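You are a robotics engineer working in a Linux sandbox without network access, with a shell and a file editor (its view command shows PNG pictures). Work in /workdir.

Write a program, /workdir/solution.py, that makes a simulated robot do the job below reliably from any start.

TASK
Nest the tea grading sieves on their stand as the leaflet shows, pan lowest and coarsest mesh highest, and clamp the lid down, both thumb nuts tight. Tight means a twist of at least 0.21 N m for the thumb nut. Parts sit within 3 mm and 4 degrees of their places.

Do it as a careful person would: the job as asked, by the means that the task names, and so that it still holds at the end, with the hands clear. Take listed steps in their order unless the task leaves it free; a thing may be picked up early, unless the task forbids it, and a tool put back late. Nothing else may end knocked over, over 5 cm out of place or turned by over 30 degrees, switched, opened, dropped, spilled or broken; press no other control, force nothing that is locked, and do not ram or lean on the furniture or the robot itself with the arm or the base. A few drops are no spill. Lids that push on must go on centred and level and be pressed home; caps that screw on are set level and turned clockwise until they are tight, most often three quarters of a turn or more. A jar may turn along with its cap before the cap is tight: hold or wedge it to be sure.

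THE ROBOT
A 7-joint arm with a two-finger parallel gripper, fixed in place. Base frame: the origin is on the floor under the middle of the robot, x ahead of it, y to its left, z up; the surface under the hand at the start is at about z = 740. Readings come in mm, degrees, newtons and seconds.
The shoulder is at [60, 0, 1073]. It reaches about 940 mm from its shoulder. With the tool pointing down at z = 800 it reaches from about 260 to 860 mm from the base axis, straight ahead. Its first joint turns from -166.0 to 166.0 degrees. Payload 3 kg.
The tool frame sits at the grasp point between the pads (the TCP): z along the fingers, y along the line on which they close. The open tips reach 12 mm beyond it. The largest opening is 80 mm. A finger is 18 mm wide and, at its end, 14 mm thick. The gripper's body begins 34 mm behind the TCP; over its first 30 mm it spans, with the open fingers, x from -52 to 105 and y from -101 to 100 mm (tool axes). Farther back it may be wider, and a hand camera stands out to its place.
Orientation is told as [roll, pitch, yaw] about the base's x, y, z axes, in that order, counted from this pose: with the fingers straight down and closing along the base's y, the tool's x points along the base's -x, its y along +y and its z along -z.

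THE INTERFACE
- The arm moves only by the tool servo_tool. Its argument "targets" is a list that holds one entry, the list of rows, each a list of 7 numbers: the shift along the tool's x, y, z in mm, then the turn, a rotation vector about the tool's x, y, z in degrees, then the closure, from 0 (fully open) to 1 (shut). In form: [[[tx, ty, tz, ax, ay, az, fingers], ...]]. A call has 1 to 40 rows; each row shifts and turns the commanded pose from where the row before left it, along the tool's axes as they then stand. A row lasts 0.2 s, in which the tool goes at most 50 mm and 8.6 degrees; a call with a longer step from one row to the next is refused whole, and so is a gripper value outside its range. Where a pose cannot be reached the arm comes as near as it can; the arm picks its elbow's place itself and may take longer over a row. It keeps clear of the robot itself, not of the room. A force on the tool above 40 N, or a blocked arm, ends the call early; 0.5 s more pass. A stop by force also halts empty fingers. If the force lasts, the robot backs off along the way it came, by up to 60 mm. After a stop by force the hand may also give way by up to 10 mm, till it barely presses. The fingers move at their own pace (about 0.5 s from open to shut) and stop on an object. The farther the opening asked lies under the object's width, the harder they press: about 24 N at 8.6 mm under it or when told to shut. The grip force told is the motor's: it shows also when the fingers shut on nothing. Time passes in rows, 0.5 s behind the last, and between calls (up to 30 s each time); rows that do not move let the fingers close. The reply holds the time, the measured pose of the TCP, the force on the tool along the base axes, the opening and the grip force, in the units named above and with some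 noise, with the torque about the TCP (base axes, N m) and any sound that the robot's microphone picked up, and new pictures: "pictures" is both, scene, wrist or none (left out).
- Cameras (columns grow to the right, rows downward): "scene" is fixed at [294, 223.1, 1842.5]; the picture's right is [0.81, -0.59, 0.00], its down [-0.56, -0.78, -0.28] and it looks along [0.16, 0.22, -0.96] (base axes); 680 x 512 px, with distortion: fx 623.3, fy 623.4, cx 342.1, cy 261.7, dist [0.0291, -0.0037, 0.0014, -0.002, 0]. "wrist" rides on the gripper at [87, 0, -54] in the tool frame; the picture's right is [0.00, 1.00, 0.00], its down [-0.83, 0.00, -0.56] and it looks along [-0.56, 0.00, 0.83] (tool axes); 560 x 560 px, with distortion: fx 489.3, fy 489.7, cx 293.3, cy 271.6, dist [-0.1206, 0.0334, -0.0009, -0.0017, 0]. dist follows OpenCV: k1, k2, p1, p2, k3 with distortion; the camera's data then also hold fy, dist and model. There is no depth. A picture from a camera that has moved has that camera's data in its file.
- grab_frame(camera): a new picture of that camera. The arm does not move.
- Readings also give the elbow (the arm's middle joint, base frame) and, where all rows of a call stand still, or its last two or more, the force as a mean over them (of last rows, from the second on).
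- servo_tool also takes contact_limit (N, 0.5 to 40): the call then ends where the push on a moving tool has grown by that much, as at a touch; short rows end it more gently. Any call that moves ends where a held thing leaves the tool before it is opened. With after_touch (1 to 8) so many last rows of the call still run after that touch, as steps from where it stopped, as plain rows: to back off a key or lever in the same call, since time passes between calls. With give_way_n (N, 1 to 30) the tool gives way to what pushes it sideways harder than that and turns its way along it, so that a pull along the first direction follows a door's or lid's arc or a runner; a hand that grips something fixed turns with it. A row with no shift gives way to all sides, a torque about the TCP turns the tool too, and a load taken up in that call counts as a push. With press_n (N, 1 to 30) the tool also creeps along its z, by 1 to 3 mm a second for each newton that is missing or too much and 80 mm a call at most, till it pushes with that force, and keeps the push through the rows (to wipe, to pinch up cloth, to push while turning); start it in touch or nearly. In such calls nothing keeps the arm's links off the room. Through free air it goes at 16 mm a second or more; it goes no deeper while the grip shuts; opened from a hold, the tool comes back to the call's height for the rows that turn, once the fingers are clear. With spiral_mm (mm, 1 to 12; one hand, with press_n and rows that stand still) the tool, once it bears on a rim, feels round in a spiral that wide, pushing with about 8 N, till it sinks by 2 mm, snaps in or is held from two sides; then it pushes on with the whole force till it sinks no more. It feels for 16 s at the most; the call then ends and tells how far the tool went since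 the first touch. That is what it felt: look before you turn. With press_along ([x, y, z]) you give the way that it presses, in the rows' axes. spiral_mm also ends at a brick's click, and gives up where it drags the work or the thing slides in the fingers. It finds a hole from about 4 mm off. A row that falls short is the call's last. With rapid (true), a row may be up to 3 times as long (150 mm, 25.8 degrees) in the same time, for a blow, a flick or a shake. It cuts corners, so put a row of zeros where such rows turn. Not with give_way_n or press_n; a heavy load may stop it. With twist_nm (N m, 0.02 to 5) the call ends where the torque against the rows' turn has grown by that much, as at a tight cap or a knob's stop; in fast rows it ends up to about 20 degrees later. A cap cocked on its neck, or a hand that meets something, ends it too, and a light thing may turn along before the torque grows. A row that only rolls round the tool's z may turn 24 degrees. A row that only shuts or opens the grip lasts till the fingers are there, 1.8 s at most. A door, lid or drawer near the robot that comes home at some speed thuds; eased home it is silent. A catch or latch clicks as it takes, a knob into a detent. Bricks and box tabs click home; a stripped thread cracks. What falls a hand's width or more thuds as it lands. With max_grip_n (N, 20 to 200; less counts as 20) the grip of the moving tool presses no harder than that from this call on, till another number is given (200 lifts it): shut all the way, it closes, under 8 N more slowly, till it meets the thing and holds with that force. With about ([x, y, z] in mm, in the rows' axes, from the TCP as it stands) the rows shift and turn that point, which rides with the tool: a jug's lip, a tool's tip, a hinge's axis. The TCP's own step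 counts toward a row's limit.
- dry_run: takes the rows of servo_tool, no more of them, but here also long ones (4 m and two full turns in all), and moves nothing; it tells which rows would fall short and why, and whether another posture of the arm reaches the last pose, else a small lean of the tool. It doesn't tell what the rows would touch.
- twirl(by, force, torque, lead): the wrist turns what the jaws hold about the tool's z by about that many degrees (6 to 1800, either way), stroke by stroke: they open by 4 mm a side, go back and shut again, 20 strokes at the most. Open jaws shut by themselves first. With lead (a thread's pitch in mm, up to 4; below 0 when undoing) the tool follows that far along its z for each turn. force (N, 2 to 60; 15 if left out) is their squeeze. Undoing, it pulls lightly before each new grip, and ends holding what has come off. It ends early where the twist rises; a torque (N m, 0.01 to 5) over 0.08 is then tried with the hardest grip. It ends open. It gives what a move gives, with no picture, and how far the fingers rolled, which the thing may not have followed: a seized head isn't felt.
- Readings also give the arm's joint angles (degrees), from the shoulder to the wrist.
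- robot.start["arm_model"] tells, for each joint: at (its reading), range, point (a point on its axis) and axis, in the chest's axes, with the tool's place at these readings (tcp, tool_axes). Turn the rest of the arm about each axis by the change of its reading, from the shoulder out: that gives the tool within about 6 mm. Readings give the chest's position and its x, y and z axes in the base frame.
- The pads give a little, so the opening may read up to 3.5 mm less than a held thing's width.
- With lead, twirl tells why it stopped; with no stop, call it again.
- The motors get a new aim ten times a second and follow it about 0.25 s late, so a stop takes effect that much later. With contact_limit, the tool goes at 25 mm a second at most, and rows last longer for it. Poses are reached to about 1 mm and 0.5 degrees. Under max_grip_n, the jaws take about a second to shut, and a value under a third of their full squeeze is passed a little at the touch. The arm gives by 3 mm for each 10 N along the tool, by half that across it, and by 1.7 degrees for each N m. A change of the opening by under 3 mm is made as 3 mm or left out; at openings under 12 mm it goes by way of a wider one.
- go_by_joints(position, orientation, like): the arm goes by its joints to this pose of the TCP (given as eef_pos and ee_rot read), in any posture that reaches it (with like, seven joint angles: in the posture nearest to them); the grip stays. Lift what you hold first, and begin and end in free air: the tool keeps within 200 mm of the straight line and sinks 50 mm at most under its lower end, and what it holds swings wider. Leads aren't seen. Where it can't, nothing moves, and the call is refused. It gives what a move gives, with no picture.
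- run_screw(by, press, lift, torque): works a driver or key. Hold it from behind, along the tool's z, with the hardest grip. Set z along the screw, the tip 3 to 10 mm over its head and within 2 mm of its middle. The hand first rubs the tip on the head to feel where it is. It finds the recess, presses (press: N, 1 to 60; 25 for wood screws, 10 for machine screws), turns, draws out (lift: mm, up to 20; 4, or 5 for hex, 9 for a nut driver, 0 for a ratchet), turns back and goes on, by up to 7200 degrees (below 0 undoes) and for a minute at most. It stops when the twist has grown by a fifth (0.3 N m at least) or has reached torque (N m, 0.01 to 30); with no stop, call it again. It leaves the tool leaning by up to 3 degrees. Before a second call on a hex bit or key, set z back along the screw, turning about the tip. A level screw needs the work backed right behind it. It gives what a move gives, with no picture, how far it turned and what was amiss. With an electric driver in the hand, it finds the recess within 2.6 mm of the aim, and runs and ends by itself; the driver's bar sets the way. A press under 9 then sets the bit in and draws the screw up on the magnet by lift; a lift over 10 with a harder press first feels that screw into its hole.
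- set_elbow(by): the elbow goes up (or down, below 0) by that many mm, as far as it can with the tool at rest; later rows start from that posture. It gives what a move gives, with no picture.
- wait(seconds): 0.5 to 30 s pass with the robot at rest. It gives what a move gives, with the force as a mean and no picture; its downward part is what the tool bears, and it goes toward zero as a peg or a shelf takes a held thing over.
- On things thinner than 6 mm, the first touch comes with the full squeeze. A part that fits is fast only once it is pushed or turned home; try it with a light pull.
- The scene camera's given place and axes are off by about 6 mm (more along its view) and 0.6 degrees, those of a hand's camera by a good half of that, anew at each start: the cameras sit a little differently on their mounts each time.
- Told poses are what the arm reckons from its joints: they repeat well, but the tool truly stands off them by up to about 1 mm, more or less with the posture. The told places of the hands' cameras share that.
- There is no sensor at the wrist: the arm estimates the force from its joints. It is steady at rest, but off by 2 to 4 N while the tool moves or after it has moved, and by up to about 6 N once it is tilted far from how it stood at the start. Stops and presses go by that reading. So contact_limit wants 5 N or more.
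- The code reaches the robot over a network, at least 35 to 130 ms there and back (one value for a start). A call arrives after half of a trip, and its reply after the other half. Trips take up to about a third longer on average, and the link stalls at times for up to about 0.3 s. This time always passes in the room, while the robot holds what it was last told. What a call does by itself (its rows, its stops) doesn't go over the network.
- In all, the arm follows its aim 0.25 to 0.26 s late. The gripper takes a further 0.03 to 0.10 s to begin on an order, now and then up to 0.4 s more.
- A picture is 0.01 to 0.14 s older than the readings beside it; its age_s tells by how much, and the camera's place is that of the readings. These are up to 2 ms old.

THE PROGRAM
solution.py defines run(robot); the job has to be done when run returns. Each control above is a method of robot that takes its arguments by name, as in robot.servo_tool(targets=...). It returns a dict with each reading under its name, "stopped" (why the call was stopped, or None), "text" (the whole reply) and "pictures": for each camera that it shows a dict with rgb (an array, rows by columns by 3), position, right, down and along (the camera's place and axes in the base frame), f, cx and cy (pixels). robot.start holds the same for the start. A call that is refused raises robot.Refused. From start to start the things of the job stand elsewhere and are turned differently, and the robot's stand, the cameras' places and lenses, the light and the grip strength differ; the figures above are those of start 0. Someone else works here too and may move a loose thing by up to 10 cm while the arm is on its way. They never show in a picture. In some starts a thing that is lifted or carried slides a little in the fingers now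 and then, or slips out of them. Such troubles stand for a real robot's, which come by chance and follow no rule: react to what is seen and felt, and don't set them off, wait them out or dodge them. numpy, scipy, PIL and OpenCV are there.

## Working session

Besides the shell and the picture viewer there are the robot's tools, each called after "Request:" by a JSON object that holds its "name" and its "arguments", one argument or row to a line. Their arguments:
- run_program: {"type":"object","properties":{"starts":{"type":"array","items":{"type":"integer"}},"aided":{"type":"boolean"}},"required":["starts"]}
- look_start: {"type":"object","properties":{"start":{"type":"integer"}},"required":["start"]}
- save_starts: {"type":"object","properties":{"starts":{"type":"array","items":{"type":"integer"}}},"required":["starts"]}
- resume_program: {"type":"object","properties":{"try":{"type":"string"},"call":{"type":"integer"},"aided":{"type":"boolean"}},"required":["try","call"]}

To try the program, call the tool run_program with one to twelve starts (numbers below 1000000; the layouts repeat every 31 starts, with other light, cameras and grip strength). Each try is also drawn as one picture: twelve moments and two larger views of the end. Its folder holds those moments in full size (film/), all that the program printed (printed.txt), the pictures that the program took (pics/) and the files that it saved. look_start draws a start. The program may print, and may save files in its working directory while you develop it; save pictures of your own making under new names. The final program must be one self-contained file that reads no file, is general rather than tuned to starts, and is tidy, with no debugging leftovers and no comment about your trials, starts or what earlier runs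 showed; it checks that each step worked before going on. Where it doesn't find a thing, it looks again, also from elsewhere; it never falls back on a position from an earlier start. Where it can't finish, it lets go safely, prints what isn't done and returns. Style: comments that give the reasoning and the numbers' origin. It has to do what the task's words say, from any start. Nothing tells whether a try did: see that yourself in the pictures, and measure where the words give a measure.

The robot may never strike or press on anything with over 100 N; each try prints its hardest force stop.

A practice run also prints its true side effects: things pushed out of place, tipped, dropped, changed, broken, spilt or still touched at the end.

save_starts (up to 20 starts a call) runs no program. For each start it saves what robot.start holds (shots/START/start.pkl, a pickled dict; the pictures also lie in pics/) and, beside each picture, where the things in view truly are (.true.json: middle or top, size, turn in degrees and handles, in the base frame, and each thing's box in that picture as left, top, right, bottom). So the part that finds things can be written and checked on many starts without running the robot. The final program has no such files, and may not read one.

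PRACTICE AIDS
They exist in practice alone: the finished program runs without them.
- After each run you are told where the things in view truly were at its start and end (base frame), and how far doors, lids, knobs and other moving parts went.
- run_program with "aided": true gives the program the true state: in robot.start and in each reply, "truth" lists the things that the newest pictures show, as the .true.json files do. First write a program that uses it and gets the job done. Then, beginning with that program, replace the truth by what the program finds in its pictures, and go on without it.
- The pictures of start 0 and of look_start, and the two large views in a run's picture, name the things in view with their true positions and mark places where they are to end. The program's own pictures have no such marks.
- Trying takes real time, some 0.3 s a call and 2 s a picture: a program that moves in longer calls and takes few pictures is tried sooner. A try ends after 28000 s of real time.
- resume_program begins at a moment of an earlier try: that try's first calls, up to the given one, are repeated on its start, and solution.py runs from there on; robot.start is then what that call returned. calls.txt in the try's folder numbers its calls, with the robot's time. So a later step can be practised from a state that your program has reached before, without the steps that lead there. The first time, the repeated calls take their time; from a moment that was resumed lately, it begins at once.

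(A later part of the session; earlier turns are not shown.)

```bash
cd /workdir && cat src/g_job.py
```

```text
# ----------------------------------------------------------------------------------------------
# The job
# ----------------------------------------------------------------------------------------------
# What the opening reads with each kind in the jaws; the pads give by up to 3.5 mm.
HELD_WIDTH = {"pan": (1.0, 7.0), "sieve": (1.0, 7.0), "lid": (37.0, 45.0), "bar": (24.0, 31.0), "nut": (27.0, 34.0)}
# How far each kind goes down over the rim or the studs below it. A nut slips on this far before its thread takes.
ENTRY = {"pan": SEAT_TOP - PLATE_HEIGHT, "sieve": SKIRT, "lid": SKIRT, "bar": STUD_TOP - POST_SHOULDER, "nut": 13.5}
HOVER = 16.0            # room under a carried part, which may slide down by half of that on the way
MIDDLE_ROLL = -45.0     # the middle of the last joint's range
NUT_OPENING = 44.0


class Job:
    def __init__(self, robot):
        self.robot = robot
        self.arm = Arm(robot)
        self.room = Room(self.arm.kin)
        self.eyes = Eyes(robot, self.arm, self.room)
        self.load = self.grip = None    # the part in the hand, and how it is held
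        self.nuts = {}                  # the nuts that are on their studs, by side

    # ---- getting about -----------------------------------------------------------------------
    def rise(self):
        if self.arm.aim.p[2] < HIGH - 3.0:
            self.arm.move(*self.room.column(self.arm.aim)[1:])

    def travel(self, goal):
        self.rise()
        self.arm.jump(goal)

    def rolled(self, point, roll):
        """The upright tool at this point with the last joint at this angle."""
        return tool_down(point, self.arm.kin.azimuth(np.asarray(point, float)) - roll)

    def look_at(self, point, roll):
        """Bring a point into the middle of the hand's picture; the camera looks past the tool's axis."""
        pose = self.rolled(point, roll)
        self.travel(self.room.above(pose.shifted(pose.R[:, 0] * 0.25 * (HIGH - point[2])), HIGH))
        return self.eyes.look()

    # ---- finding things ----------------------------------------------------------------------
    def search(self):
        """Yields pictures of the table: the scene camera's with the arm turned to either side, then the hand's."""
        kin, view = self.arm.kin, View(self.robot.start["pictures"]["scene"])
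        along = view.pose.R[:, 2]
        middle = view.pose.p + along * (TABLE - view.pose.p[2]) / along[2]
        middle = middle if self.room.stand is None else self.room.stand.p
        work = WORK_AREA[np.linalg.norm(WORK_AREA - middle, axis=1) < 520.0]

        def beside(swing, distance, z):
            # The arm stays out of the room behind the robot, which no camera shows.
            return at_height(kin.shoulder + distance * heading(np.clip(kin.azimuth(middle) + swing, -95, 95)), z)

        def hidden(pose):
            view.open[:] = 1
            view.hide(arm_spheres(kin, kin.inverse(pose)))
            away = abs(kin.azimuth(pose.p) - kin.azimuth(self.arm.pose.p))
            return np.isnan(view.read(view.open, view.project(work))).mean() + 1e-4 * away

        parkings = [min((self.rolled(beside(side * swing, 380.0, HIGH + 60.0), 0.0) for swing in (60, 80, 100)),
                        key=hidden) for side in (-1, 1)]
        for pose in sorted(parkings, key=hidden):
            self.travel(pose)
            yield self.eyes.look_down()
        # The hand's picture takes in about 400 mm of the table, so these overlap.
        for swing, distance in itertools.product((0, 25, -25, 50, -50, 75, -75), (720.0, 440.0)):
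            yield self.look_at(beside(swing, distance, TABLE), 90.0 if swing > 0 else -90.0)

    def survey(self):
        """Find the stand, measure it from six sides, and note what lies about."""
        self.room.stand = next((pose for pose in map(self.eyes.spot_stand, self.search()) if pose), None)
        if self.room.stand is None:
            raise Trouble("the stand was not found")
        views = []
        for roll, back in ((90, 110), (90, 0), (0, 0), (-90, 0), (-180, 0), (0, 130)):
            pose = self.rolled(self.room.stand.p, roll)
            self.travel(self.room.above(pose.shifted(pose.R[:, 0] * back), HIGH + 20.0))
            views.append(self.eyes.look())
        self.eyes.calibrate(views)
        self.eyes.take_stock(self.eyes.scene)
        for view in views:
            self.eyes.observe(view)

    def confirm(self, guess, name):
        """Look at a believed part from both sides. Returns the part of this name if it is there."""
        for roll in (90.0, -90.0):
            view = self.look_at(guess.pose.p, roll)
            # One that was left on the stand is not in the table's plane, where the search by colour looks.
            if (guess.pose.p[2] > TABLE + PLATE_HEIGHT - 2.0
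                    and self.eyes.locate(guess, view, LOOSE, grid([-14, 0, 14], [-14, 0, 14], [6]))):
                return guess
            for part in self.eyes.observe(view):
                if part.name == name and gap(part.pose.p, guess.pose.p) < 60.0:
                    return part
            if guess not in self.room.parts:
                return None
        self.room.parts.remove(guess)
        return None

    def find(self, name):
        pictures = self.search()
        for _ in range(40):
            guess = self.eyes.guess(name)
            if guess is not None:
                part = self.confirm(guess, name)
                if part is not None:
                    return part
                continue
            view = next(pictures, None)
            if view is None:
                break
            self.eyes.take_stock(view)
        raise Trouble(f"the {name} was not found")

    # ---- handling ----------------------------------------------------------------------------
    def grips(self, part, offsets=(42, 36, 48, 30)):
        if part.kind == "bar":
            return self.room.bar_grips(part, offsets)
        if part.kind == "lid":
            return self.room.round_grips(part, LID_HEIGHT - 2.0, 62.0, MIDDLE_ROLL)
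        if part.kind == "nut":
            return self.room.round_grips(part, NUT_HEIGHT - 1.0, NUT_OPENING, MIDDLE_ROLL)
        return self.room.ring_grips(part)

    def holds(self, part):
        self.arm.jaws(0.0)
        least, most = HELD_WIDTH[part.kind]
        return least < self.arm.width < most

    def pick(self, part, **choices):
        """Take a part that has just been found, and lift it clear of its neighbours."""
        arm, room = self.arm, self.room
        # The boxes and balls are a few mm larger than what they stand for, so at a pinch they may overlap.
        grip = room.best(self.grips(part, **choices), room.cloud(part), needed=-4.0)
        if grip is None:
            raise Trouble(f"there is no room to grip the {part.name}")
        planned, tight = part.pose, grip.room < TIGHT
        way = room.column(grip.pose)
        self.travel(way[-1])
        arm.jaws(grip.opening)
        # It may be moved while the hand is on its way, so it is looked at again from 140 and from 40 mm.
        for leg in (way[:2:-1], way[2:0:-1]):
            change = part.pose @ planned.inverse()
            arm.move(*[change @ pose for pose in leg], wary=tight)
            view = self.eyes.look()
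            self.eyes.cover_posts(view)
            if part.shown(view) > 0.35 and (not self.eyes.locate(part, view) or gap(part.pose.p, planned.p) > 7.0):
                raise Trouble(f"the {part.name} has moved")
        goal = part.pose @ planned.inverse() @ grip.pose
        arm.move(goal.shifted(UP * 30.0), wary=tight)
        arm.settle(goal.shifted(UP * 24.0))
        if arm.feel(-UP * 24.0) and arm.pose.p[2] > goal.p[2] + 3.0:
            raise Trouble(f"the fingers met something beside the {part.name}")
        if not self.holds(part):
            arm.jaws(grip.opening)
            raise Trouble(f"the {part.name} is not in the jaws")
        grip.held = grip.held.shifted([0.0, 0.0, arm.pose.p[2] - goal.p[2]])
        self.load, self.grip = part, grip
        arm.move(*room.column(goal)[1:4] if tight else [room.above(goal, goal.p[2] + 44.0)], speed=60.0, wary=tight)
        grip.held = self.eyes.in_hand(part, grip.held)

    def bring(self, foot, height, roll=None):
        """Carry the load to this height over a foot. Returns the pose that it will have on that foot."""
        arm, room, part, grip = self.arm, self.room, self.load, self.grip
        roll = arm.kin.roll(arm.aim) if roll is None else roll
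        hover = room.best(room.placings(part, grip.held, foot.shifted(UP * height), roll, grip.opening),
                          room.cloud(part))
        if hover is None:
            raise Trouble(f"there is no room to put the {part.name} down")
        arm.move(*room.carry(arm.aim, hover.pose, part, grip.held, arm.width)[1:])
        return upright(foot.p, (hover.pose @ grip.held).yaw)

    def insert(self, foot, roll=None):
        """Let the load down onto its foot by touch. Where it stands on a rim or a stud, it feels its way in."""
        arm, grip, drop = self.arm, self.grip, ENTRY[self.load.kind] + HOVER
        place = self.bring(foot, drop, roll)
        for _ in range(3):
            grip.held = self.eyes.in_hand(self.load, grip.held)
            goal = place @ grip.held.inverse()
            arm.settle(goal.shifted(UP * drop))
            arm.feel(-UP * (drop + 4.0), arm.PUSH if self.load.kind == "nut" else arm.TOUCH)
            if arm.pose.p[2] > goal.p[2] + 3.0:
                arm.ease_in()
            if arm.pose.p[2] < goal.p[2] + 3.0:
                return self.release()
            arm.move(arm.aim.at(goal.p[2] + drop), speed=40.0)
        raise Trouble(f"the {self.load.name} does not go home")

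    def release(self):
        self.load.pose = self.arm.pose @ self.grip.held
        self.load = None
        self.arm.jaws(self.grip.opening)

    def let_down(self):
        """Lower the load until it stands on whatever is under it, and let go."""
        for _ in range(4):
            room = (self.arm.aim @ self.grip.held).p[2] - TABLE + 4.0
            if room < 1.0 or self.arm.feel(-UP * room):
                break
        self.release()

    def set_aside(self):
        """Put the load on a bare spot of the table, well away from the stand."""
        self.bring(self.eyes.bare_spot(self.load, self.arm.aim @ self.grip.held), HOVER + 8.0)
        self.let_down()

    def seated(self, part, foot):
        """Whether a part is within the task's 3 mm and 4 degrees of its foot."""
        return np.linalg.norm(part.pose.p - foot.p) < 3.0 and part.pose.tilt < 4.0

    # ---- the steps ---------------------------------------------------------------------------
    def clear_bar(self):
        """The bar may lie so near the stand that the hand could not get at it beside the finished stack."""
        bar = self.find("bar")
        if gap(bar.pose.p, self.room.stand.p) < 250.0:
            self.pick(bar, offsets=(0, 15, -15, 30, -30, 50, -50, 70, -70))
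            self.set_aside()

    def assemble(self, name, foot, roll=None):
        """Put a part on its foot and see that it sits there. Returns the part."""
        part = self.find(name)
        if not self.seated(part, foot):
            self.pick(part)
            if part.kind == "nut" and self.grip.held.tilt > 6.0:
                raise Trouble("the nut could only be had with a leaning hand, and needs a new grip")
            self.insert(foot, roll)
            self.arm.move(self.arm.aim.shifted(UP * (70.0 if part.kind == "nut" else 130.0)))
            if not (self.eyes.locate(part, self.eyes.look(), LOOSE, [(0, 0, 0), (0, 0, 6)]) and self.seated(part, foot)):
                raise Trouble(f"the {name} is not seated")
        part.placed = True
        return part

    def stack(self, level):
        self.assemble(STACK[level], self.room.seat(level))

    def fit_bar(self):
        self.assemble("bar", self.room.stand.shifted(UP * POST_SHOULDER))

    def fit_nut(self, side):
        self.nuts[side] = self.assemble("nut", self.room.stud(side).shifted(-UP * ENTRY["nut"]), MIDDLE_ROLL)

    def tighten(self, side):
        """Run a nut down its stud until it stands on the bar and takes the full torque."""
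        arm, nut = self.arm, self.nuts[side]
        home = TABLE + POST_SHOULDER + BAR_HEIGHT

        def around(lift=0.0):
            # The tips stay 4 mm over the nut's foot, and so clear of the bar.
            return self.rolled(at_height(nut.pose.p, max(nut.pose.p[2], home) + NUT_HEIGHT - 1.0 + lift), MIDDLE_ROLL)

        def height():
            if not self.eyes.locate(nut, self.eyes.look(), ON_STUD, grid([0], [0], [0, -3])):
                raise Trouble("a nut is not on its stud")
            return nut.pose.p[2] - home

        self.travel(self.room.above(around(), HIGH))
        arm.jaws(NUT_OPENING)
        arm.move(around(30.0))
        if arm.feel(-UP * 30.0):
            raise Trouble("the fingers met something beside a nut")
        before, spare = height(), 0.0
        for _ in range(20):
            # Heights are good to 0.6 mm. The last of the way goes in single strokes, because fingers that slide
            # round a tight nut shake the stand.
            angle = float(np.clip(360.0 * (before - 0.6) / THREAD_PITCH, 100.0, 720.0))
            arm.settle(around())
            tight = arm.twirl(angle, NUT_OPENING)
            after = height()
            spare += angle * (before < 0.6)
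            # 500 degrees are more than the thread had left: the nut has then stood the full grip's sliding torque.
            if after < 2.0 and (tight or spare >= 500.0):
                return
            if tight and after > before - 0.5:
                # It binds above the bar, so it is eased back by half a turn.
                arm.twirl(-180.0, NUT_OPENING)
                after = height()
            before = after
        raise Trouble("a nut does not come tight")

    # ---- troubles ----------------------------------------------------------------------------
    def empty_hand(self):
        """Set down what the hand still holds. What has slipped out is sought where it will have come down."""
        part = self.load
        if part is not None and self.holds(part):
            try:
                self.set_aside()
            except Trouble:
                if self.holds(part):
                    self.let_down()
        if self.load is not None:
            self.release()
            below = [other for other in self.room.parts if other.placed and other.overlaps(part)]
            top = max([other.pose.p[2] + PITCH for other in below], default=TABLE)
            on_plate = (np.abs(self.room.stand.local(part.pose.p)[:2]) < [PLATE_WIDTH / 2, PLATE_LENGTH / 2]).all()
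            part.pose = upright(at_height(part.pose.p, max(top, TABLE + PLATE_HEIGHT * on_plate)), part.pose.yaw)

    def persist(self, step, *arguments):
        """Do a step; after a trouble, clear the hand, check the stand and begin the step anew."""
        for attempt in range(8):
            try:
                if attempt and self.eyes.calibrated:
                    self.empty_hand()
                    self.eyes.follow_stand(self.look_at(self.room.stand.p + UP * 100.0, 0.0))
                return step(*arguments)
            except Trouble as trouble:
                print(f"Trouble: {trouble}")
        return False

    def plan(self):
        """The leaflet's steps, each with its words."""
        sides = ((-1, "right"), (1, "left"))
        return ([("find the stand", self.survey), ("lay the bar ready", self.clear_bar)]
                + [(f"nest the {name}", self.stack, level) for level, name in enumerate(STACK)]
                + [("put the bar on", self.fit_bar)]
                + [(f"put the {word} nut on", self.fit_nut, side) for side, word in sides]
                + [(f"tighten the {word} nut", self.tighten, side) for side, word in sides])

    def withdraw(self):
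        try:
            self.empty_hand()
            self.rise()
        except Trouble as trouble:
            print(f"The hand could not withdraw: {trouble}")


def run(robot):
    job = Job(robot)
    left = job.plan()
    while left and job.persist(*left[0][1:]) is not False:
        left.pop(0)
    job.withdraw()
    print("Not done: " + ", ".join(step[0] for step in left) if left else "The sieves are nested and both nuts are tight.")
```

```bash
cd /workdir && cat src/d_see.py src/e_fit.py
```

```text
# ----------------------------------------------------------------------------------------------
# Pictures, and the rough search for things in them by colour
# ----------------------------------------------------------------------------------------------
# Points of the table's plane from 200 to 960 mm from the shoulder, which is as far as a leaning hand gets.
WORK_AREA = grid(np.arange(-400, 1030, 15), np.arange(-960, 961, 15), [TABLE])
WORK_AREA = WORK_AREA[np.abs(np.hypot(WORK_AREA[:, 0] - 60.0, WORK_AREA[:, 1]) - 580.0) < 380.0]


def ramp(value, zero, one):
    return np.clip((value - zero) / (one - zero), 0.0, 1.0)


def chroma(logs):
    """Hue in degrees (0 red, 120 green) and saturation, from logs less the table's; the paper counts as white."""
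    red, blue = np.exp(logs[..., 0] + 0.03), np.exp(logs[..., 1] - 0.13)
    u, v = 2 * red - 1 - blue, 3 ** 0.5 * (1 - blue)
    return np.degrees(np.arctan2(v, u)), np.hypot(u, v) / (red + 1 + blue)


class View:
    """One picture with its camera. `pose` has x to the right, y down and z along the view."""

    def __init__(self, picture):
        axes = np.array([picture["right"], picture["down"], picture["along"]], float).T
        self.told = self.pose = Pose(picture["position"], Rotation.from_matrix(axes).as_matrix())
        self.focal = np.array([picture["f"], picture.get("fy", picture["f"])], float)
        self.centre = np.array([picture["cx"], picture["cy"]], float)
        self.dist = picture.get("dist", [0.0] * 5)
        self.rgb = np.asarray(picture["rgb"], np.float32)
        self.open = np.ones(self.rgb.shape[:2], np.uint8)    # 0 where the robot itself is in the way
        # Edges are sought with colour counting more than brightness, which shadows and glints change too.
        smooth = cv2.GaussianBlur(self.rgb, (0, 0), 0.7)
        self.smooth = 1.5 * smooth - 1.1 * smooth.mean(2, keepdims=True)
        self.colours = {}

    def project(self, points):
        """Pixel positions; far outside the picture for points that are behind or beside the camera."""
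        local = self.pose.local(points)
        x, y = (local[..., i] / np.maximum(local[..., 2], 1.0) for i in (0, 1))
        k1, k2, p1, p2, k3 = self.dist
        rr = x * x + y * y
        near = np.minimum(rr, 1.5)
        radial = 1 + near * (k1 + near * (k2 + near * k3))
        bent = np.stack([x * radial + 2 * p1 * x * y + p2 * (rr + 2 * x * x),
                         y * radial + 2 * p2 * x * y + p1 * (rr + 2 * y * y)], -1)
        return np.where((local[..., 2:] > 1.0) & (rr[..., None] < 4.0), bent * self.focal + self.centre, -1e3)

    def hide(self, spheres):
        """Mark what these spheres (x, y, z, radius) cover."""
        depths = self.pose.local(spheres[:, :3])[:, 2]
        for pixel, depth, radius in zip(self.project(spheres[:, :3]), depths, spheres[:, 3]):
            if pixel[0] > -1e3:
                size = self.focal[0] * radius / max(depth, radius)
                cv2.circle(self.open, tuple(int(v) for v in pixel), int(size), 0, -1)

    def cover(self, points):
        """Mark what a convex thing with these corners covers."""
        pixels = self.project(points)
        pixels = np.rint(pixels[pixels[:, 0] > -1e3]).astype(np.int32)
        if len(pixels):
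            cv2.fillConvexPoly(self.open, cv2.convexHull(pixels), 0)

    def hide_fingers(self, tool, opening):
        for side in (-1, 1):
            ends = grid([-11, 11], side * (opening / 2 + np.array([-1.5, 16.0])), [13.0])
            roots = grid([-12, 12], side * (opening / 2 + np.array([-1.5, 34.0])), [-34.0])
            self.cover(tool.apply(np.vstack([ends, roots])))

    def read(self, image, pixels):
        """The values of an image at these pixels; NaN outside the picture and on the robot."""
        column, row = (np.rint(pixels[..., i]).astype(int) for i in (0, 1))
        height, width = self.open.shape
        seen = (column >= 0) & (column < width) & (row >= 0) & (row < height)
        column, row = column * seen, row * seen
        values = image[row, column].astype(np.float32)
        values[~(seen & (self.open[row, column] > 0))] = np.nan
        return values

    def inside(self, pixels, margin):
        """Which pixels lie this far inside the picture and not on the robot."""
        within = (pixels > margin).all(-1) & (pixels < np.array(self.open.shape[::-1]) - 1 - margin).all(-1)
        return within & ~np.isnan(self.read(self.open, pixels))

    def sample(self, colour, points):
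        return self.read(self.colours[colour], self.project(points))

    def logs(self, blur):
        """Log red/green, log blue/green and log green: a colour cast or a shadow only adds to these."""
        red, green, blue = cv2.split(np.log(cv2.GaussianBlur(self.rgb, (0, 0), blur) + 2.0))
        return np.dstack([red - green, blue - green, green])

    def classify(self, table):
        """How well each pixel matches each material, from its logs less the table's.

        The materials lie at (0, 0, 0) table, (0.2, -1.0, -0.6) brass, (0.27, -0.07, -0.8) the bar,
        (-0.18, 0.34, -0.9) the stand, (0, 0.04, -0.65) mesh and (-0.03, 0.13, 0.1) paper. The table's own
        spread is 0.01 in colour, and shadows darken it by up to 0.4.
        """
        logs = self.logs(1.0) - np.float32(table)
        red, blue, light = cv2.split(logs)
        hue, saturation = chroma(logs)
        brass = ramp(blue, -0.25, -0.5)
        brown = ramp(red, 0.07, 0.15) * ramp(hue, 30.0, 25.0)
        slate = ramp(blue, 0.17, 0.26) * ramp(red, -0.07, -0.13) * ramp(light, -0.2, -0.4)
        self.colours = {
            "table": ramp(np.hypot(red, blue), 0.09, 0.05) * ramp(light, -0.6, -0.35),
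            "brass": brass, "brown": brown, "slate": slate,
            "grey": ramp(light, -0.2, -0.45) * (1 - brass) * (1 - slate) * (1 - brown / 2),
            "paper": ramp(blue, 0.05, 0.09) * ramp(light, -0.45, -0.25),
            "hue": hue, "saturation": saturation, "band": ramp(saturation, 0.08, 0.27),
        }
        for name in ("brass", "brown", "slate"):
            self.colours["not " + name] = 1 - self.colours[name]


def table_colour(view):
    """The logs of the commonest colour in the table's plane."""
    values = view.read(view.logs(1.5), view.project(WORK_AREA))
    values = values[~np.isnan(values[:, 0])]
    if len(values) < 40:
        raise Trouble("the table is not in view")
    values = values[::1 + len(values) // 1500]
    alike = np.linalg.norm((values[:, None] - values) * [1, 1, 0.1], axis=2) < 0.04
    # The wood is the yellowest of the large surfaces; the floor, the walls and the paper are bluer.
    counts = alike.sum(1)
    common = np.flatnonzero(counts > 0.4 * counts.max())
    rough = values[common, 1].min()
    common = common[values[common, 1] < rough + 0.06]
    return np.median(values[alike[common[counts[common].argmax()]]], axis=0)


def frame(length, width, z, step=12.0):
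    """Points along a rectangle's edges; its length lies along y."""
    x, y = (np.linspace(-size / 2, size / 2, 2 + int(size / step)) for size in (width, length))
    return np.vstack([grid(x, y[[0, -1]], [z]), grid(x[[0, -1]], y, [z])])


def opposite(points):
    """Pairs of points on opposite sides of the middle; a pair matches only as well as its worse point."""
    return np.stack([points, points * [-1, -1, 1]], axis=1)


# For each kind: the spacing of the search, the turns to try, and groups of points of the part, each with the
# material that it should show and the share of it that must. The first group also picks the places to try.
PATTERNS = {
    "stand": (6.0, range(0, 180, 4), [
        ("slate", 0.7, np.vstack([frame(PLATE_LENGTH - 12, PLATE_WIDTH - 12, PLATE_HEIGHT),
                                  frame(PLATE_LENGTH - 50, PLATE_WIDTH - 30, PLATE_HEIGHT, 30.0)])),
        ("not slate", 0.75, frame(PLATE_LENGTH + 20, PLATE_WIDTH + 20, PLATE_HEIGHT / 2)),
        ("table", 0.1, opposite(frame(PLATE_LENGTH + 70, PLATE_WIDTH + 70, 0, 30.0)))]),
    "bar": (3.0, range(0, 180, 3), [
        ("brown", 0.65, frame(BAR_LENGTH - 8, BAR_WIDTH - 12, 20.0)),
        ("not brown", 0.7, frame(BAR_LENGTH + 16, BAR_WIDTH + 18, 15.0)),
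        ("table", 0.1, opposite(frame(BAR_LENGTH + 40, BAR_WIDTH + 50, 0, 30.0)))]),
    "lid": (4.0, [0], [
        ("brass", 0.65, np.vstack([circle(47, LID_PLATE, 24), circle(37, LID_PLATE, 18)])),
        ("not brass", 0.7, circle(13, LID_HEIGHT, 10)),
        ("not brass", 0.7, circle(62, LID_PLATE / 2, 24))]),
    "pan": (4.0, [0], [
        ("brass", 0.8, np.vstack([circle(47, 20, 24), circle(33, 20, 12)])),
        ("brass", 0.8, circle(13, LID_HEIGHT, 10)),
        ("not brass", 0.6, circle(64, RING_HEIGHT / 2, 24))]),
    "sieve": (4.0, [0], [
        ("grey", 0.6, np.vstack([circle(46, 20, 24), circle(33, 20, 16), circle(15, 20, 8)])),
        ("not brass", 0.8, circle(36, 20, 12)),
        ("table", 0.15, opposite(circle(68, RING_HEIGHT / 2, 30)))]),
    "nut": (2.0, [0], [
        ("brass", 0.6, circle(11, NUT_HEIGHT - 2, 12)),
        ("not brass", 0.8, circle(26, NUT_HEIGHT / 2, 16)),
        ("table", 0.15, opposite(circle(30, NUT_HEIGHT / 2, 16)))]),
}


def match(view, groups, places, yaws):
    """The score of a pattern at each place with its best turn (0 where it does not fit), and that turn."""
    scores = np.zeros((len(yaws), len(places)))
    for row, yaw in zip(scores, yaws):
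        alive = np.arange(len(places))
        for colour, least, points in groups:
            pattern = points.reshape(len(points), -1, 3) @ turn(UP, yaw).T
            values = view.sample(colour, places[alive, None, None] + pattern).min(2)
            seen = (~np.isnan(values)).sum(1)
            share = np.nansum(values, axis=1) / np.maximum(seen, 1)
            fits = (share >= least) & (seen >= (0.6 if points.ndim == 2 else 0.3) * len(points))
            row[alive] = np.where(fits, row[alive] + share / len(groups), 0.0)
            alive = alive[fits]
    return scores.max(0), np.asarray(yaws)[scores.argmax(0)]


def detect(view, kind, within=np.inf):
    """The likely poses of things of a kind that stand within this distance of the camera, the best first."""
    spacing, yaws, groups = PATTERNS[kind]
    area = WORK_AREA[view.inside(view.project(WORK_AREA), 0.0) & (np.hypot(*(WORK_AREA - view.pose.p).T[:2]) < within)]
    if not len(area):
        return []
    places = grid(*(np.arange(area[:, i].min(), area[:, i].max(), spacing) for i in (0, 1)), [TABLE])
    colour, _, points = groups[0]
    probes = [[0, 0, points[0, 2]]] if len(yaws) > 1 else points[:12:4]
    hits = sum(view.sample(colour, places + probe) > 0.4 for probe in probes)
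    places = places[hits > 0]
    scores, turns = match(view, groups, places, yaws)
    found = []
    while len(scores) and scores.max() > 0:
        best = scores.argmax()
        distance = np.linalg.norm(places - places[best], axis=1)
        # The score has a flat top, so its middle is taken.
        top = (distance < 20.0) & (scores > scores[best] - 0.015)
        found.append(upright(places[top].mean(0), turns[best]))
        scores[distance < {"nut": 28.0, "bar": 150.0}.get(kind, 90.0)] = 0.0
    return found


def detect_leaflet(view, stand):
    """The leaflet stands behind the stand: paper inside its border, the table before and beside it."""
    half = LEAFLET_WIDTH / 2
    groups = [("paper", 0.5, np.vstack([board([5], np.linspace(5 - half, half - 5, 20)),
                                        board(np.linspace(5, 150, 8), [5 - half, half - 5])])),
              ("paper", 0.4, board(np.linspace(20, 160, 5), np.linspace(20 - half, half - 20, 9))),
              ("table", 0.3, np.vstack([grid([-12], np.linspace(-half, half, 16), [0]),
                                        board(np.linspace(0, 150, 8), [-12 - half, half + 12])]))]
    places = stand.apply(grid(np.arange(80, 260, 6), np.arange(-240, 241, 6), [0]))
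    scores, turns = match(view, groups, places, stand.yaw + np.arange(-40, 41, 3))
    best = scores.argmax()
    return upright(places[best], turns[best]) if scores[best] > 0 else None


def arm_spheres(kin, angles):
    """Spheres that cover the robot at these joint angles."""
    tool, points, _ = kin.forward(np.asarray(angles, float))
    chain = [kin.shoulder - UP * 330.0, kin.shoulder, points[3], points[5], tool.apply([0, 0, -210]),
             tool.apply([0, 0, -90])]
    links = np.vstack([np.linspace(a, b, 8) for a, b in zip(chain, chain[1:])])
    hand = tool.apply([[0, -65, -75], [0, 65, -75], [0, -35, -15], [0, 35, -15], [75, 0, -70]])
    return np.vstack([balls(links, 105.0), balls(hand, 55.0)])


# ----------------------------------------------------------------------------------------------
# Exact poses: the edges that a thing should show are fitted to those in the picture
# ----------------------------------------------------------------------------------------------
class Edge:
    """Points on an edge, with its direction and the way out across it.

    With a material, the edge is taken only where that lies inside and not outside. One without is
    used in the last rounds of a fit alone, when it can no longer be mistaken for its neighbour.
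    """

    def __init__(self, points, along, out, material):
        self.points, self.material = np.asarray(points, float), material
        self.along, self.out = (np.broadcast_to(v, self.points.shape) for v in (along, out))


def arc(eye, radius, z, side, material=None, out=(1, 0), centre=(0, 0, 0)):
    """The part of a level circle that `eye` sees; `out` is given as (radial, upward).

    side: "near" or "far" as an outer wall there faces the eye or not, "all", or "inside" for what shows
    of a ring's inner wall through its opening.
    """
    radial = circle(1.0, 0.0, int(np.clip(4 * radius, 30, 150)))
    points = radial * radius + UP * z
    sight = eye - centre - points
    facing = (radial * sight).sum(1) / np.linalg.norm(sight, axis=1)
    if side == "inside":
        crossing = points + sight * (RING_HEIGHT - z) / np.maximum(sight[:, 2:], 1.0)
        keep = (facing < -0.15) & (np.hypot(crossing[:, 0], crossing[:, 1]) < RING_INSIDE)
    else:
        keep = {"near": facing > 0.12, "far": facing < -0.03, "all": facing < 2.0}[side]
    radial = radial[keep]
    return Edge(points[keep] + centre, np.cross(UP, radial), out[0] * radial + out[1] * UP, material)


def flanks(eye, radius, low, high, material=None, centre=(0, 0, 0)):
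    """The two upright outlines of a cylinder; there are none from nearly overhead."""
    sight = eye - centre
    spread = np.degrees(np.arccos(min(1.0, radius / max(np.hypot(sight[0], sight[1]), 1e-6))))
    heights = np.linspace(low, high, 2 + int((high - low) / 4) if spread > 20.0 else 0)
    radial = np.repeat([heading(bearing(sight) + s * spread) for s in (-1, 1)], len(heights), axis=0)
    return Edge(radial * radius + np.outer(np.tile(heights, 2), UP) + centre, UP, radial, material)


def box_outline(eye, half_x, half_y, low, high, material):
    """The outline of a box: its upper edges where a side faces away, its lower edges where one faces the eye."""
    edges = []
    for out, reach, span in (((1, 0, 0), half_x, half_y), ((-1, 0, 0), half_x, half_y),
                             ((0, 1, 0), half_y, half_x), ((0, -1, 0), half_y, half_x)):
        out = np.array(out, float)
        along = np.cross(UP, out)
        middle = out * reach + UP * (low if eye @ out > reach else high)
        edges.append(Edge(middle + np.outer(np.linspace(3 - span, span - 3, 20 + int(span / 5)), along), along, out, material))
    return edges


def stand_edges(eye):
    # The plate's edges are rounded, so its outline lies between 5.5 and 13 mm.
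    edges = box_outline(eye, PLATE_WIDTH / 2, PLATE_LENGTH / 2, 5.5, 13.0, "slate")
    edges.append(arc(eye, SEAT_RADIUS, SEAT_TOP, "all"))
    for centre in grid([0], [-POST_OFFSET, POST_OFFSET], [0]):
        edges += [flanks(eye, POST_RADIUS, 90.0, POST_SHOULDER - 4, centre=centre),
                  arc(eye, POST_RADIUS, POST_SHOULDER, "near", centre=centre),
                  flanks(eye, STUD_RADIUS, POST_SHOULDER + 12, STUD_TOP - 4, centre=centre),
                  arc(eye, STUD_TIP, STUD_TOP, "near", centre=centre)]
    return edges


def rim_edges(eye, material):
    return [arc(eye, RING_RADIUS, RING_HEIGHT, "far", material), arc(eye, RING_RADIUS, RING_HEIGHT, "near"),
            arc(eye, RING_INSIDE, RING_HEIGHT - RIM_BEVEL, "far")]


def sieve_edges(eye):
    return rim_edges(eye, None) + [
        arc(eye, radius, z, side, "band", (0, out))
        for radius, side, heights in ((RING_RADIUS, "near", OUTER_BAND), (RING_INSIDE, "inside", INNER_BAND))
        for z, out in zip(heights, (-1, 1))]


def pan_edges(eye):
    return rim_edges(eye, "brass") + [arc(eye, RING_RADIUS, SKIRT, "near", "brass")]


def lid_edges(eye):
    return [arc(eye, RING_RADIUS - 0.3, LID_PLATE, "far", "brass"), arc(eye, RING_RADIUS - 0.3, SKIRT, "near", "brass"),
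            arc(eye, KNOB_RADIUS, LID_HEIGHT, "far", "not brass"), arc(eye, KNOB_RADIUS, LID_HEIGHT, "near"),
            arc(eye, KNOB_RADIUS, LID_PLATE + 0.8, "near", "not brass")]


def bar_edges(eye):
    return (box_outline(eye, BAR_WIDTH / 2, BAR_LENGTH / 2, 0.5, BAR_HEIGHT, "brown")
            + [arc(eye, BAR_HOLE, BAR_HEIGHT, "all", centre=centre)
               for centre in grid([0], [-POST_OFFSET, POST_OFFSET], [0])])


def nut_edges(eye):
    knurl = NUT_RADIUS - 0.7    # halfway between the ribs' crests and their roots
    return [arc(eye, knurl, NUT_HEIGHT, "far", "brass"), arc(eye, knurl, NUT_BOSS, "near", "brass"),
            flanks(eye, NUT_RADIUS, NUT_BOSS + 1, NUT_HEIGHT - 1, "brass"), arc(eye, NUT_HOLE, NUT_HEIGHT, "all")]


EDGES = {"stand": stand_edges, "sieve": sieve_edges, "pan": pan_edges, "lid": lid_edges, "bar": bar_edges,
         "nut": nut_edges}


def find_edges(view, pose, edges, reach):
    """Looks across each edge point for the edge in the picture, up to `reach` pixels away.

    Returns the points that are in view, their pixels and unit normals there, how far along the normal the
    edge was found (NaN for none), and whether their edge has a material.
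    """
    materials = np.concatenate([np.full(len(edge.points), edge.material or "") for edge in edges])
    points, along, out = (np.vstack([getattr(edge, name) for edge in edges]) for name in ("points", "along", "out"))
    pixels = view.project(pose.apply(points))
    seen = view.inside(pixels, 4.0)
    materials, points, along, out, pixels = (a[seen] for a in (materials, points, along, out, pixels))
    if not seen.any():
        return points, pixels, pixels, np.zeros(0), materials != ""
    tangent = view.project(pose.apply(points + 0.3 * along)) - pixels
    normal = tangent[:, ::-1] * [1, -1] / np.maximum(np.linalg.norm(tangent, axis=1), 1e-9)[:, None]
    normal *= np.where(((view.project(pose.apply(points + 0.3 * out)) - pixels) * normal).sum(1) < 0, -1, 1)[:, None]
    # Samples lie half a pixel apart; the contrast is taken over 2 pixels, the material over 5.
    offsets = np.arange(-np.ceil(2 * reach) - 6, np.ceil(2 * reach) + 7) / 2
    line = (pixels[:, None] + offsets[:, None] * normal[:, None]).astype(np.float32)

    def profile(image, rows=slice(None)):
        return cv2.remap(image, line[rows], None, cv2.INTER_LINEAR, borderMode=cv2.BORDER_REPLICATE)

    colour = profile(view.smooth)
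    contrast = np.linalg.norm(colour[:, 7:-3] - colour[:, 3:-7], axis=2)
    peaks = (contrast[:, 1:-1] >= contrast[:, :-2]) & (contrast[:, 1:-1] > contrast[:, 2:]) & (contrast[:, 1:-1] > 5.0)
    score = peaks * np.sqrt(contrast[:, 1:-1]) * np.exp(-0.5 * (offsets[6:-6] / reach) ** 2)
    for material in set(materials) - {""}:
        share = profile(view.colours[material], materials == material)
        score[materials == material] *= ramp(share[:, 1:-11] - share[:, 11:-1], 0.2, 0.7)
    row, best = np.arange(len(score)), score.argmax(1)
    before, at, after = (contrast[row, best + i] for i in range(3))
    found = offsets[6:-6][best] + 0.25 * (after - before) / np.maximum(2 * at - before - after, 1e-6)
    return points, pixels, normal, np.where(score[row, best] > 0, found, np.nan), materials != ""


def fit(kind, arrange, spread, reaches, start=None):
    """Finds the numbers that make the edges of a thing lie on the seen ones.

    arrange(numbers) gives a list of (view, pose of the thing). `spread` is how far from 0 each number is
    expected to be, and `reaches` how many mm each round looks for the edges. Returns the numbers and a score:
    the share of the edge points that then lie on a seen edge.
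    """
    spread = np.asarray(spread, float)
    numbers = np.zeros(len(spread)) if start is None else np.array(start, float)
    for reach in reaches:
        matches, scales = [], []
        for view, pose in arrange(numbers):
            eye = pose.local(view.pose.p)
            edges = EDGES[kind](eye)
            scale = view.focal[0] / np.median(np.linalg.norm(np.vstack([e.points for e in edges]) - eye, axis=1))
            edges = [edge for edge in edges if edge.material or reach <= 1.0 or reach * scale <= 3.0]
            matches.append(find_edges(view, pose, edges, max(2.0, reach * scale)))
            scales.append(np.full(len(matches[-1][0]), scale))
        pixels, normal, found, sure = (np.concatenate([match[i] for match in matches]) for i in (1, 2, 3, 4))
        scales, good = np.concatenate(scales), ~np.isnan(found)
        if good.sum() < 12:
            return numbers, 0.0
        slopes = np.empty((len(found), len(numbers)))
        for i, step in enumerate(0.02 * np.eye(len(numbers))):
            moved = [view.project(pose.apply(match[0])) for (view, pose), match in zip(arrange(numbers + step), matches)]
            slopes[:, i] = ((np.vstack(moved) - pixels) * normal).sum(1) / 0.02
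        J, wanted, change = slopes[good], found[good], np.zeros(len(numbers))
        for width in np.geomspace(reach, reach / 8, 5):
            # Outliers fade as the width shrinks. Neighbours share their errors, so each counts as 1.5 pixels off.
            misfit = (wanted - J @ change) / np.maximum(width * scales[good], 0.6)
            weights = 1.0 / (1.5 * (1.0 + misfit ** 2)) ** 2
            change = np.linalg.solve((J.T * weights) @ J + np.diag(spread ** -2),
                                     (J.T * weights) @ wanted - numbers / spread ** 2)
        numbers = numbers + change
    close = np.abs(np.nan_to_num(found - slopes @ change, nan=99.0)) < 1.0 + 0.25 * scales
    # An edge without a material can match by chance, so it counts less. The 10 keeps a few points at the picture's edge from scoring well.
    weights = np.where(sure, 1.0, 0.4)
    return numbers, weights[close].sum() / (weights.sum() + 10.0)
```

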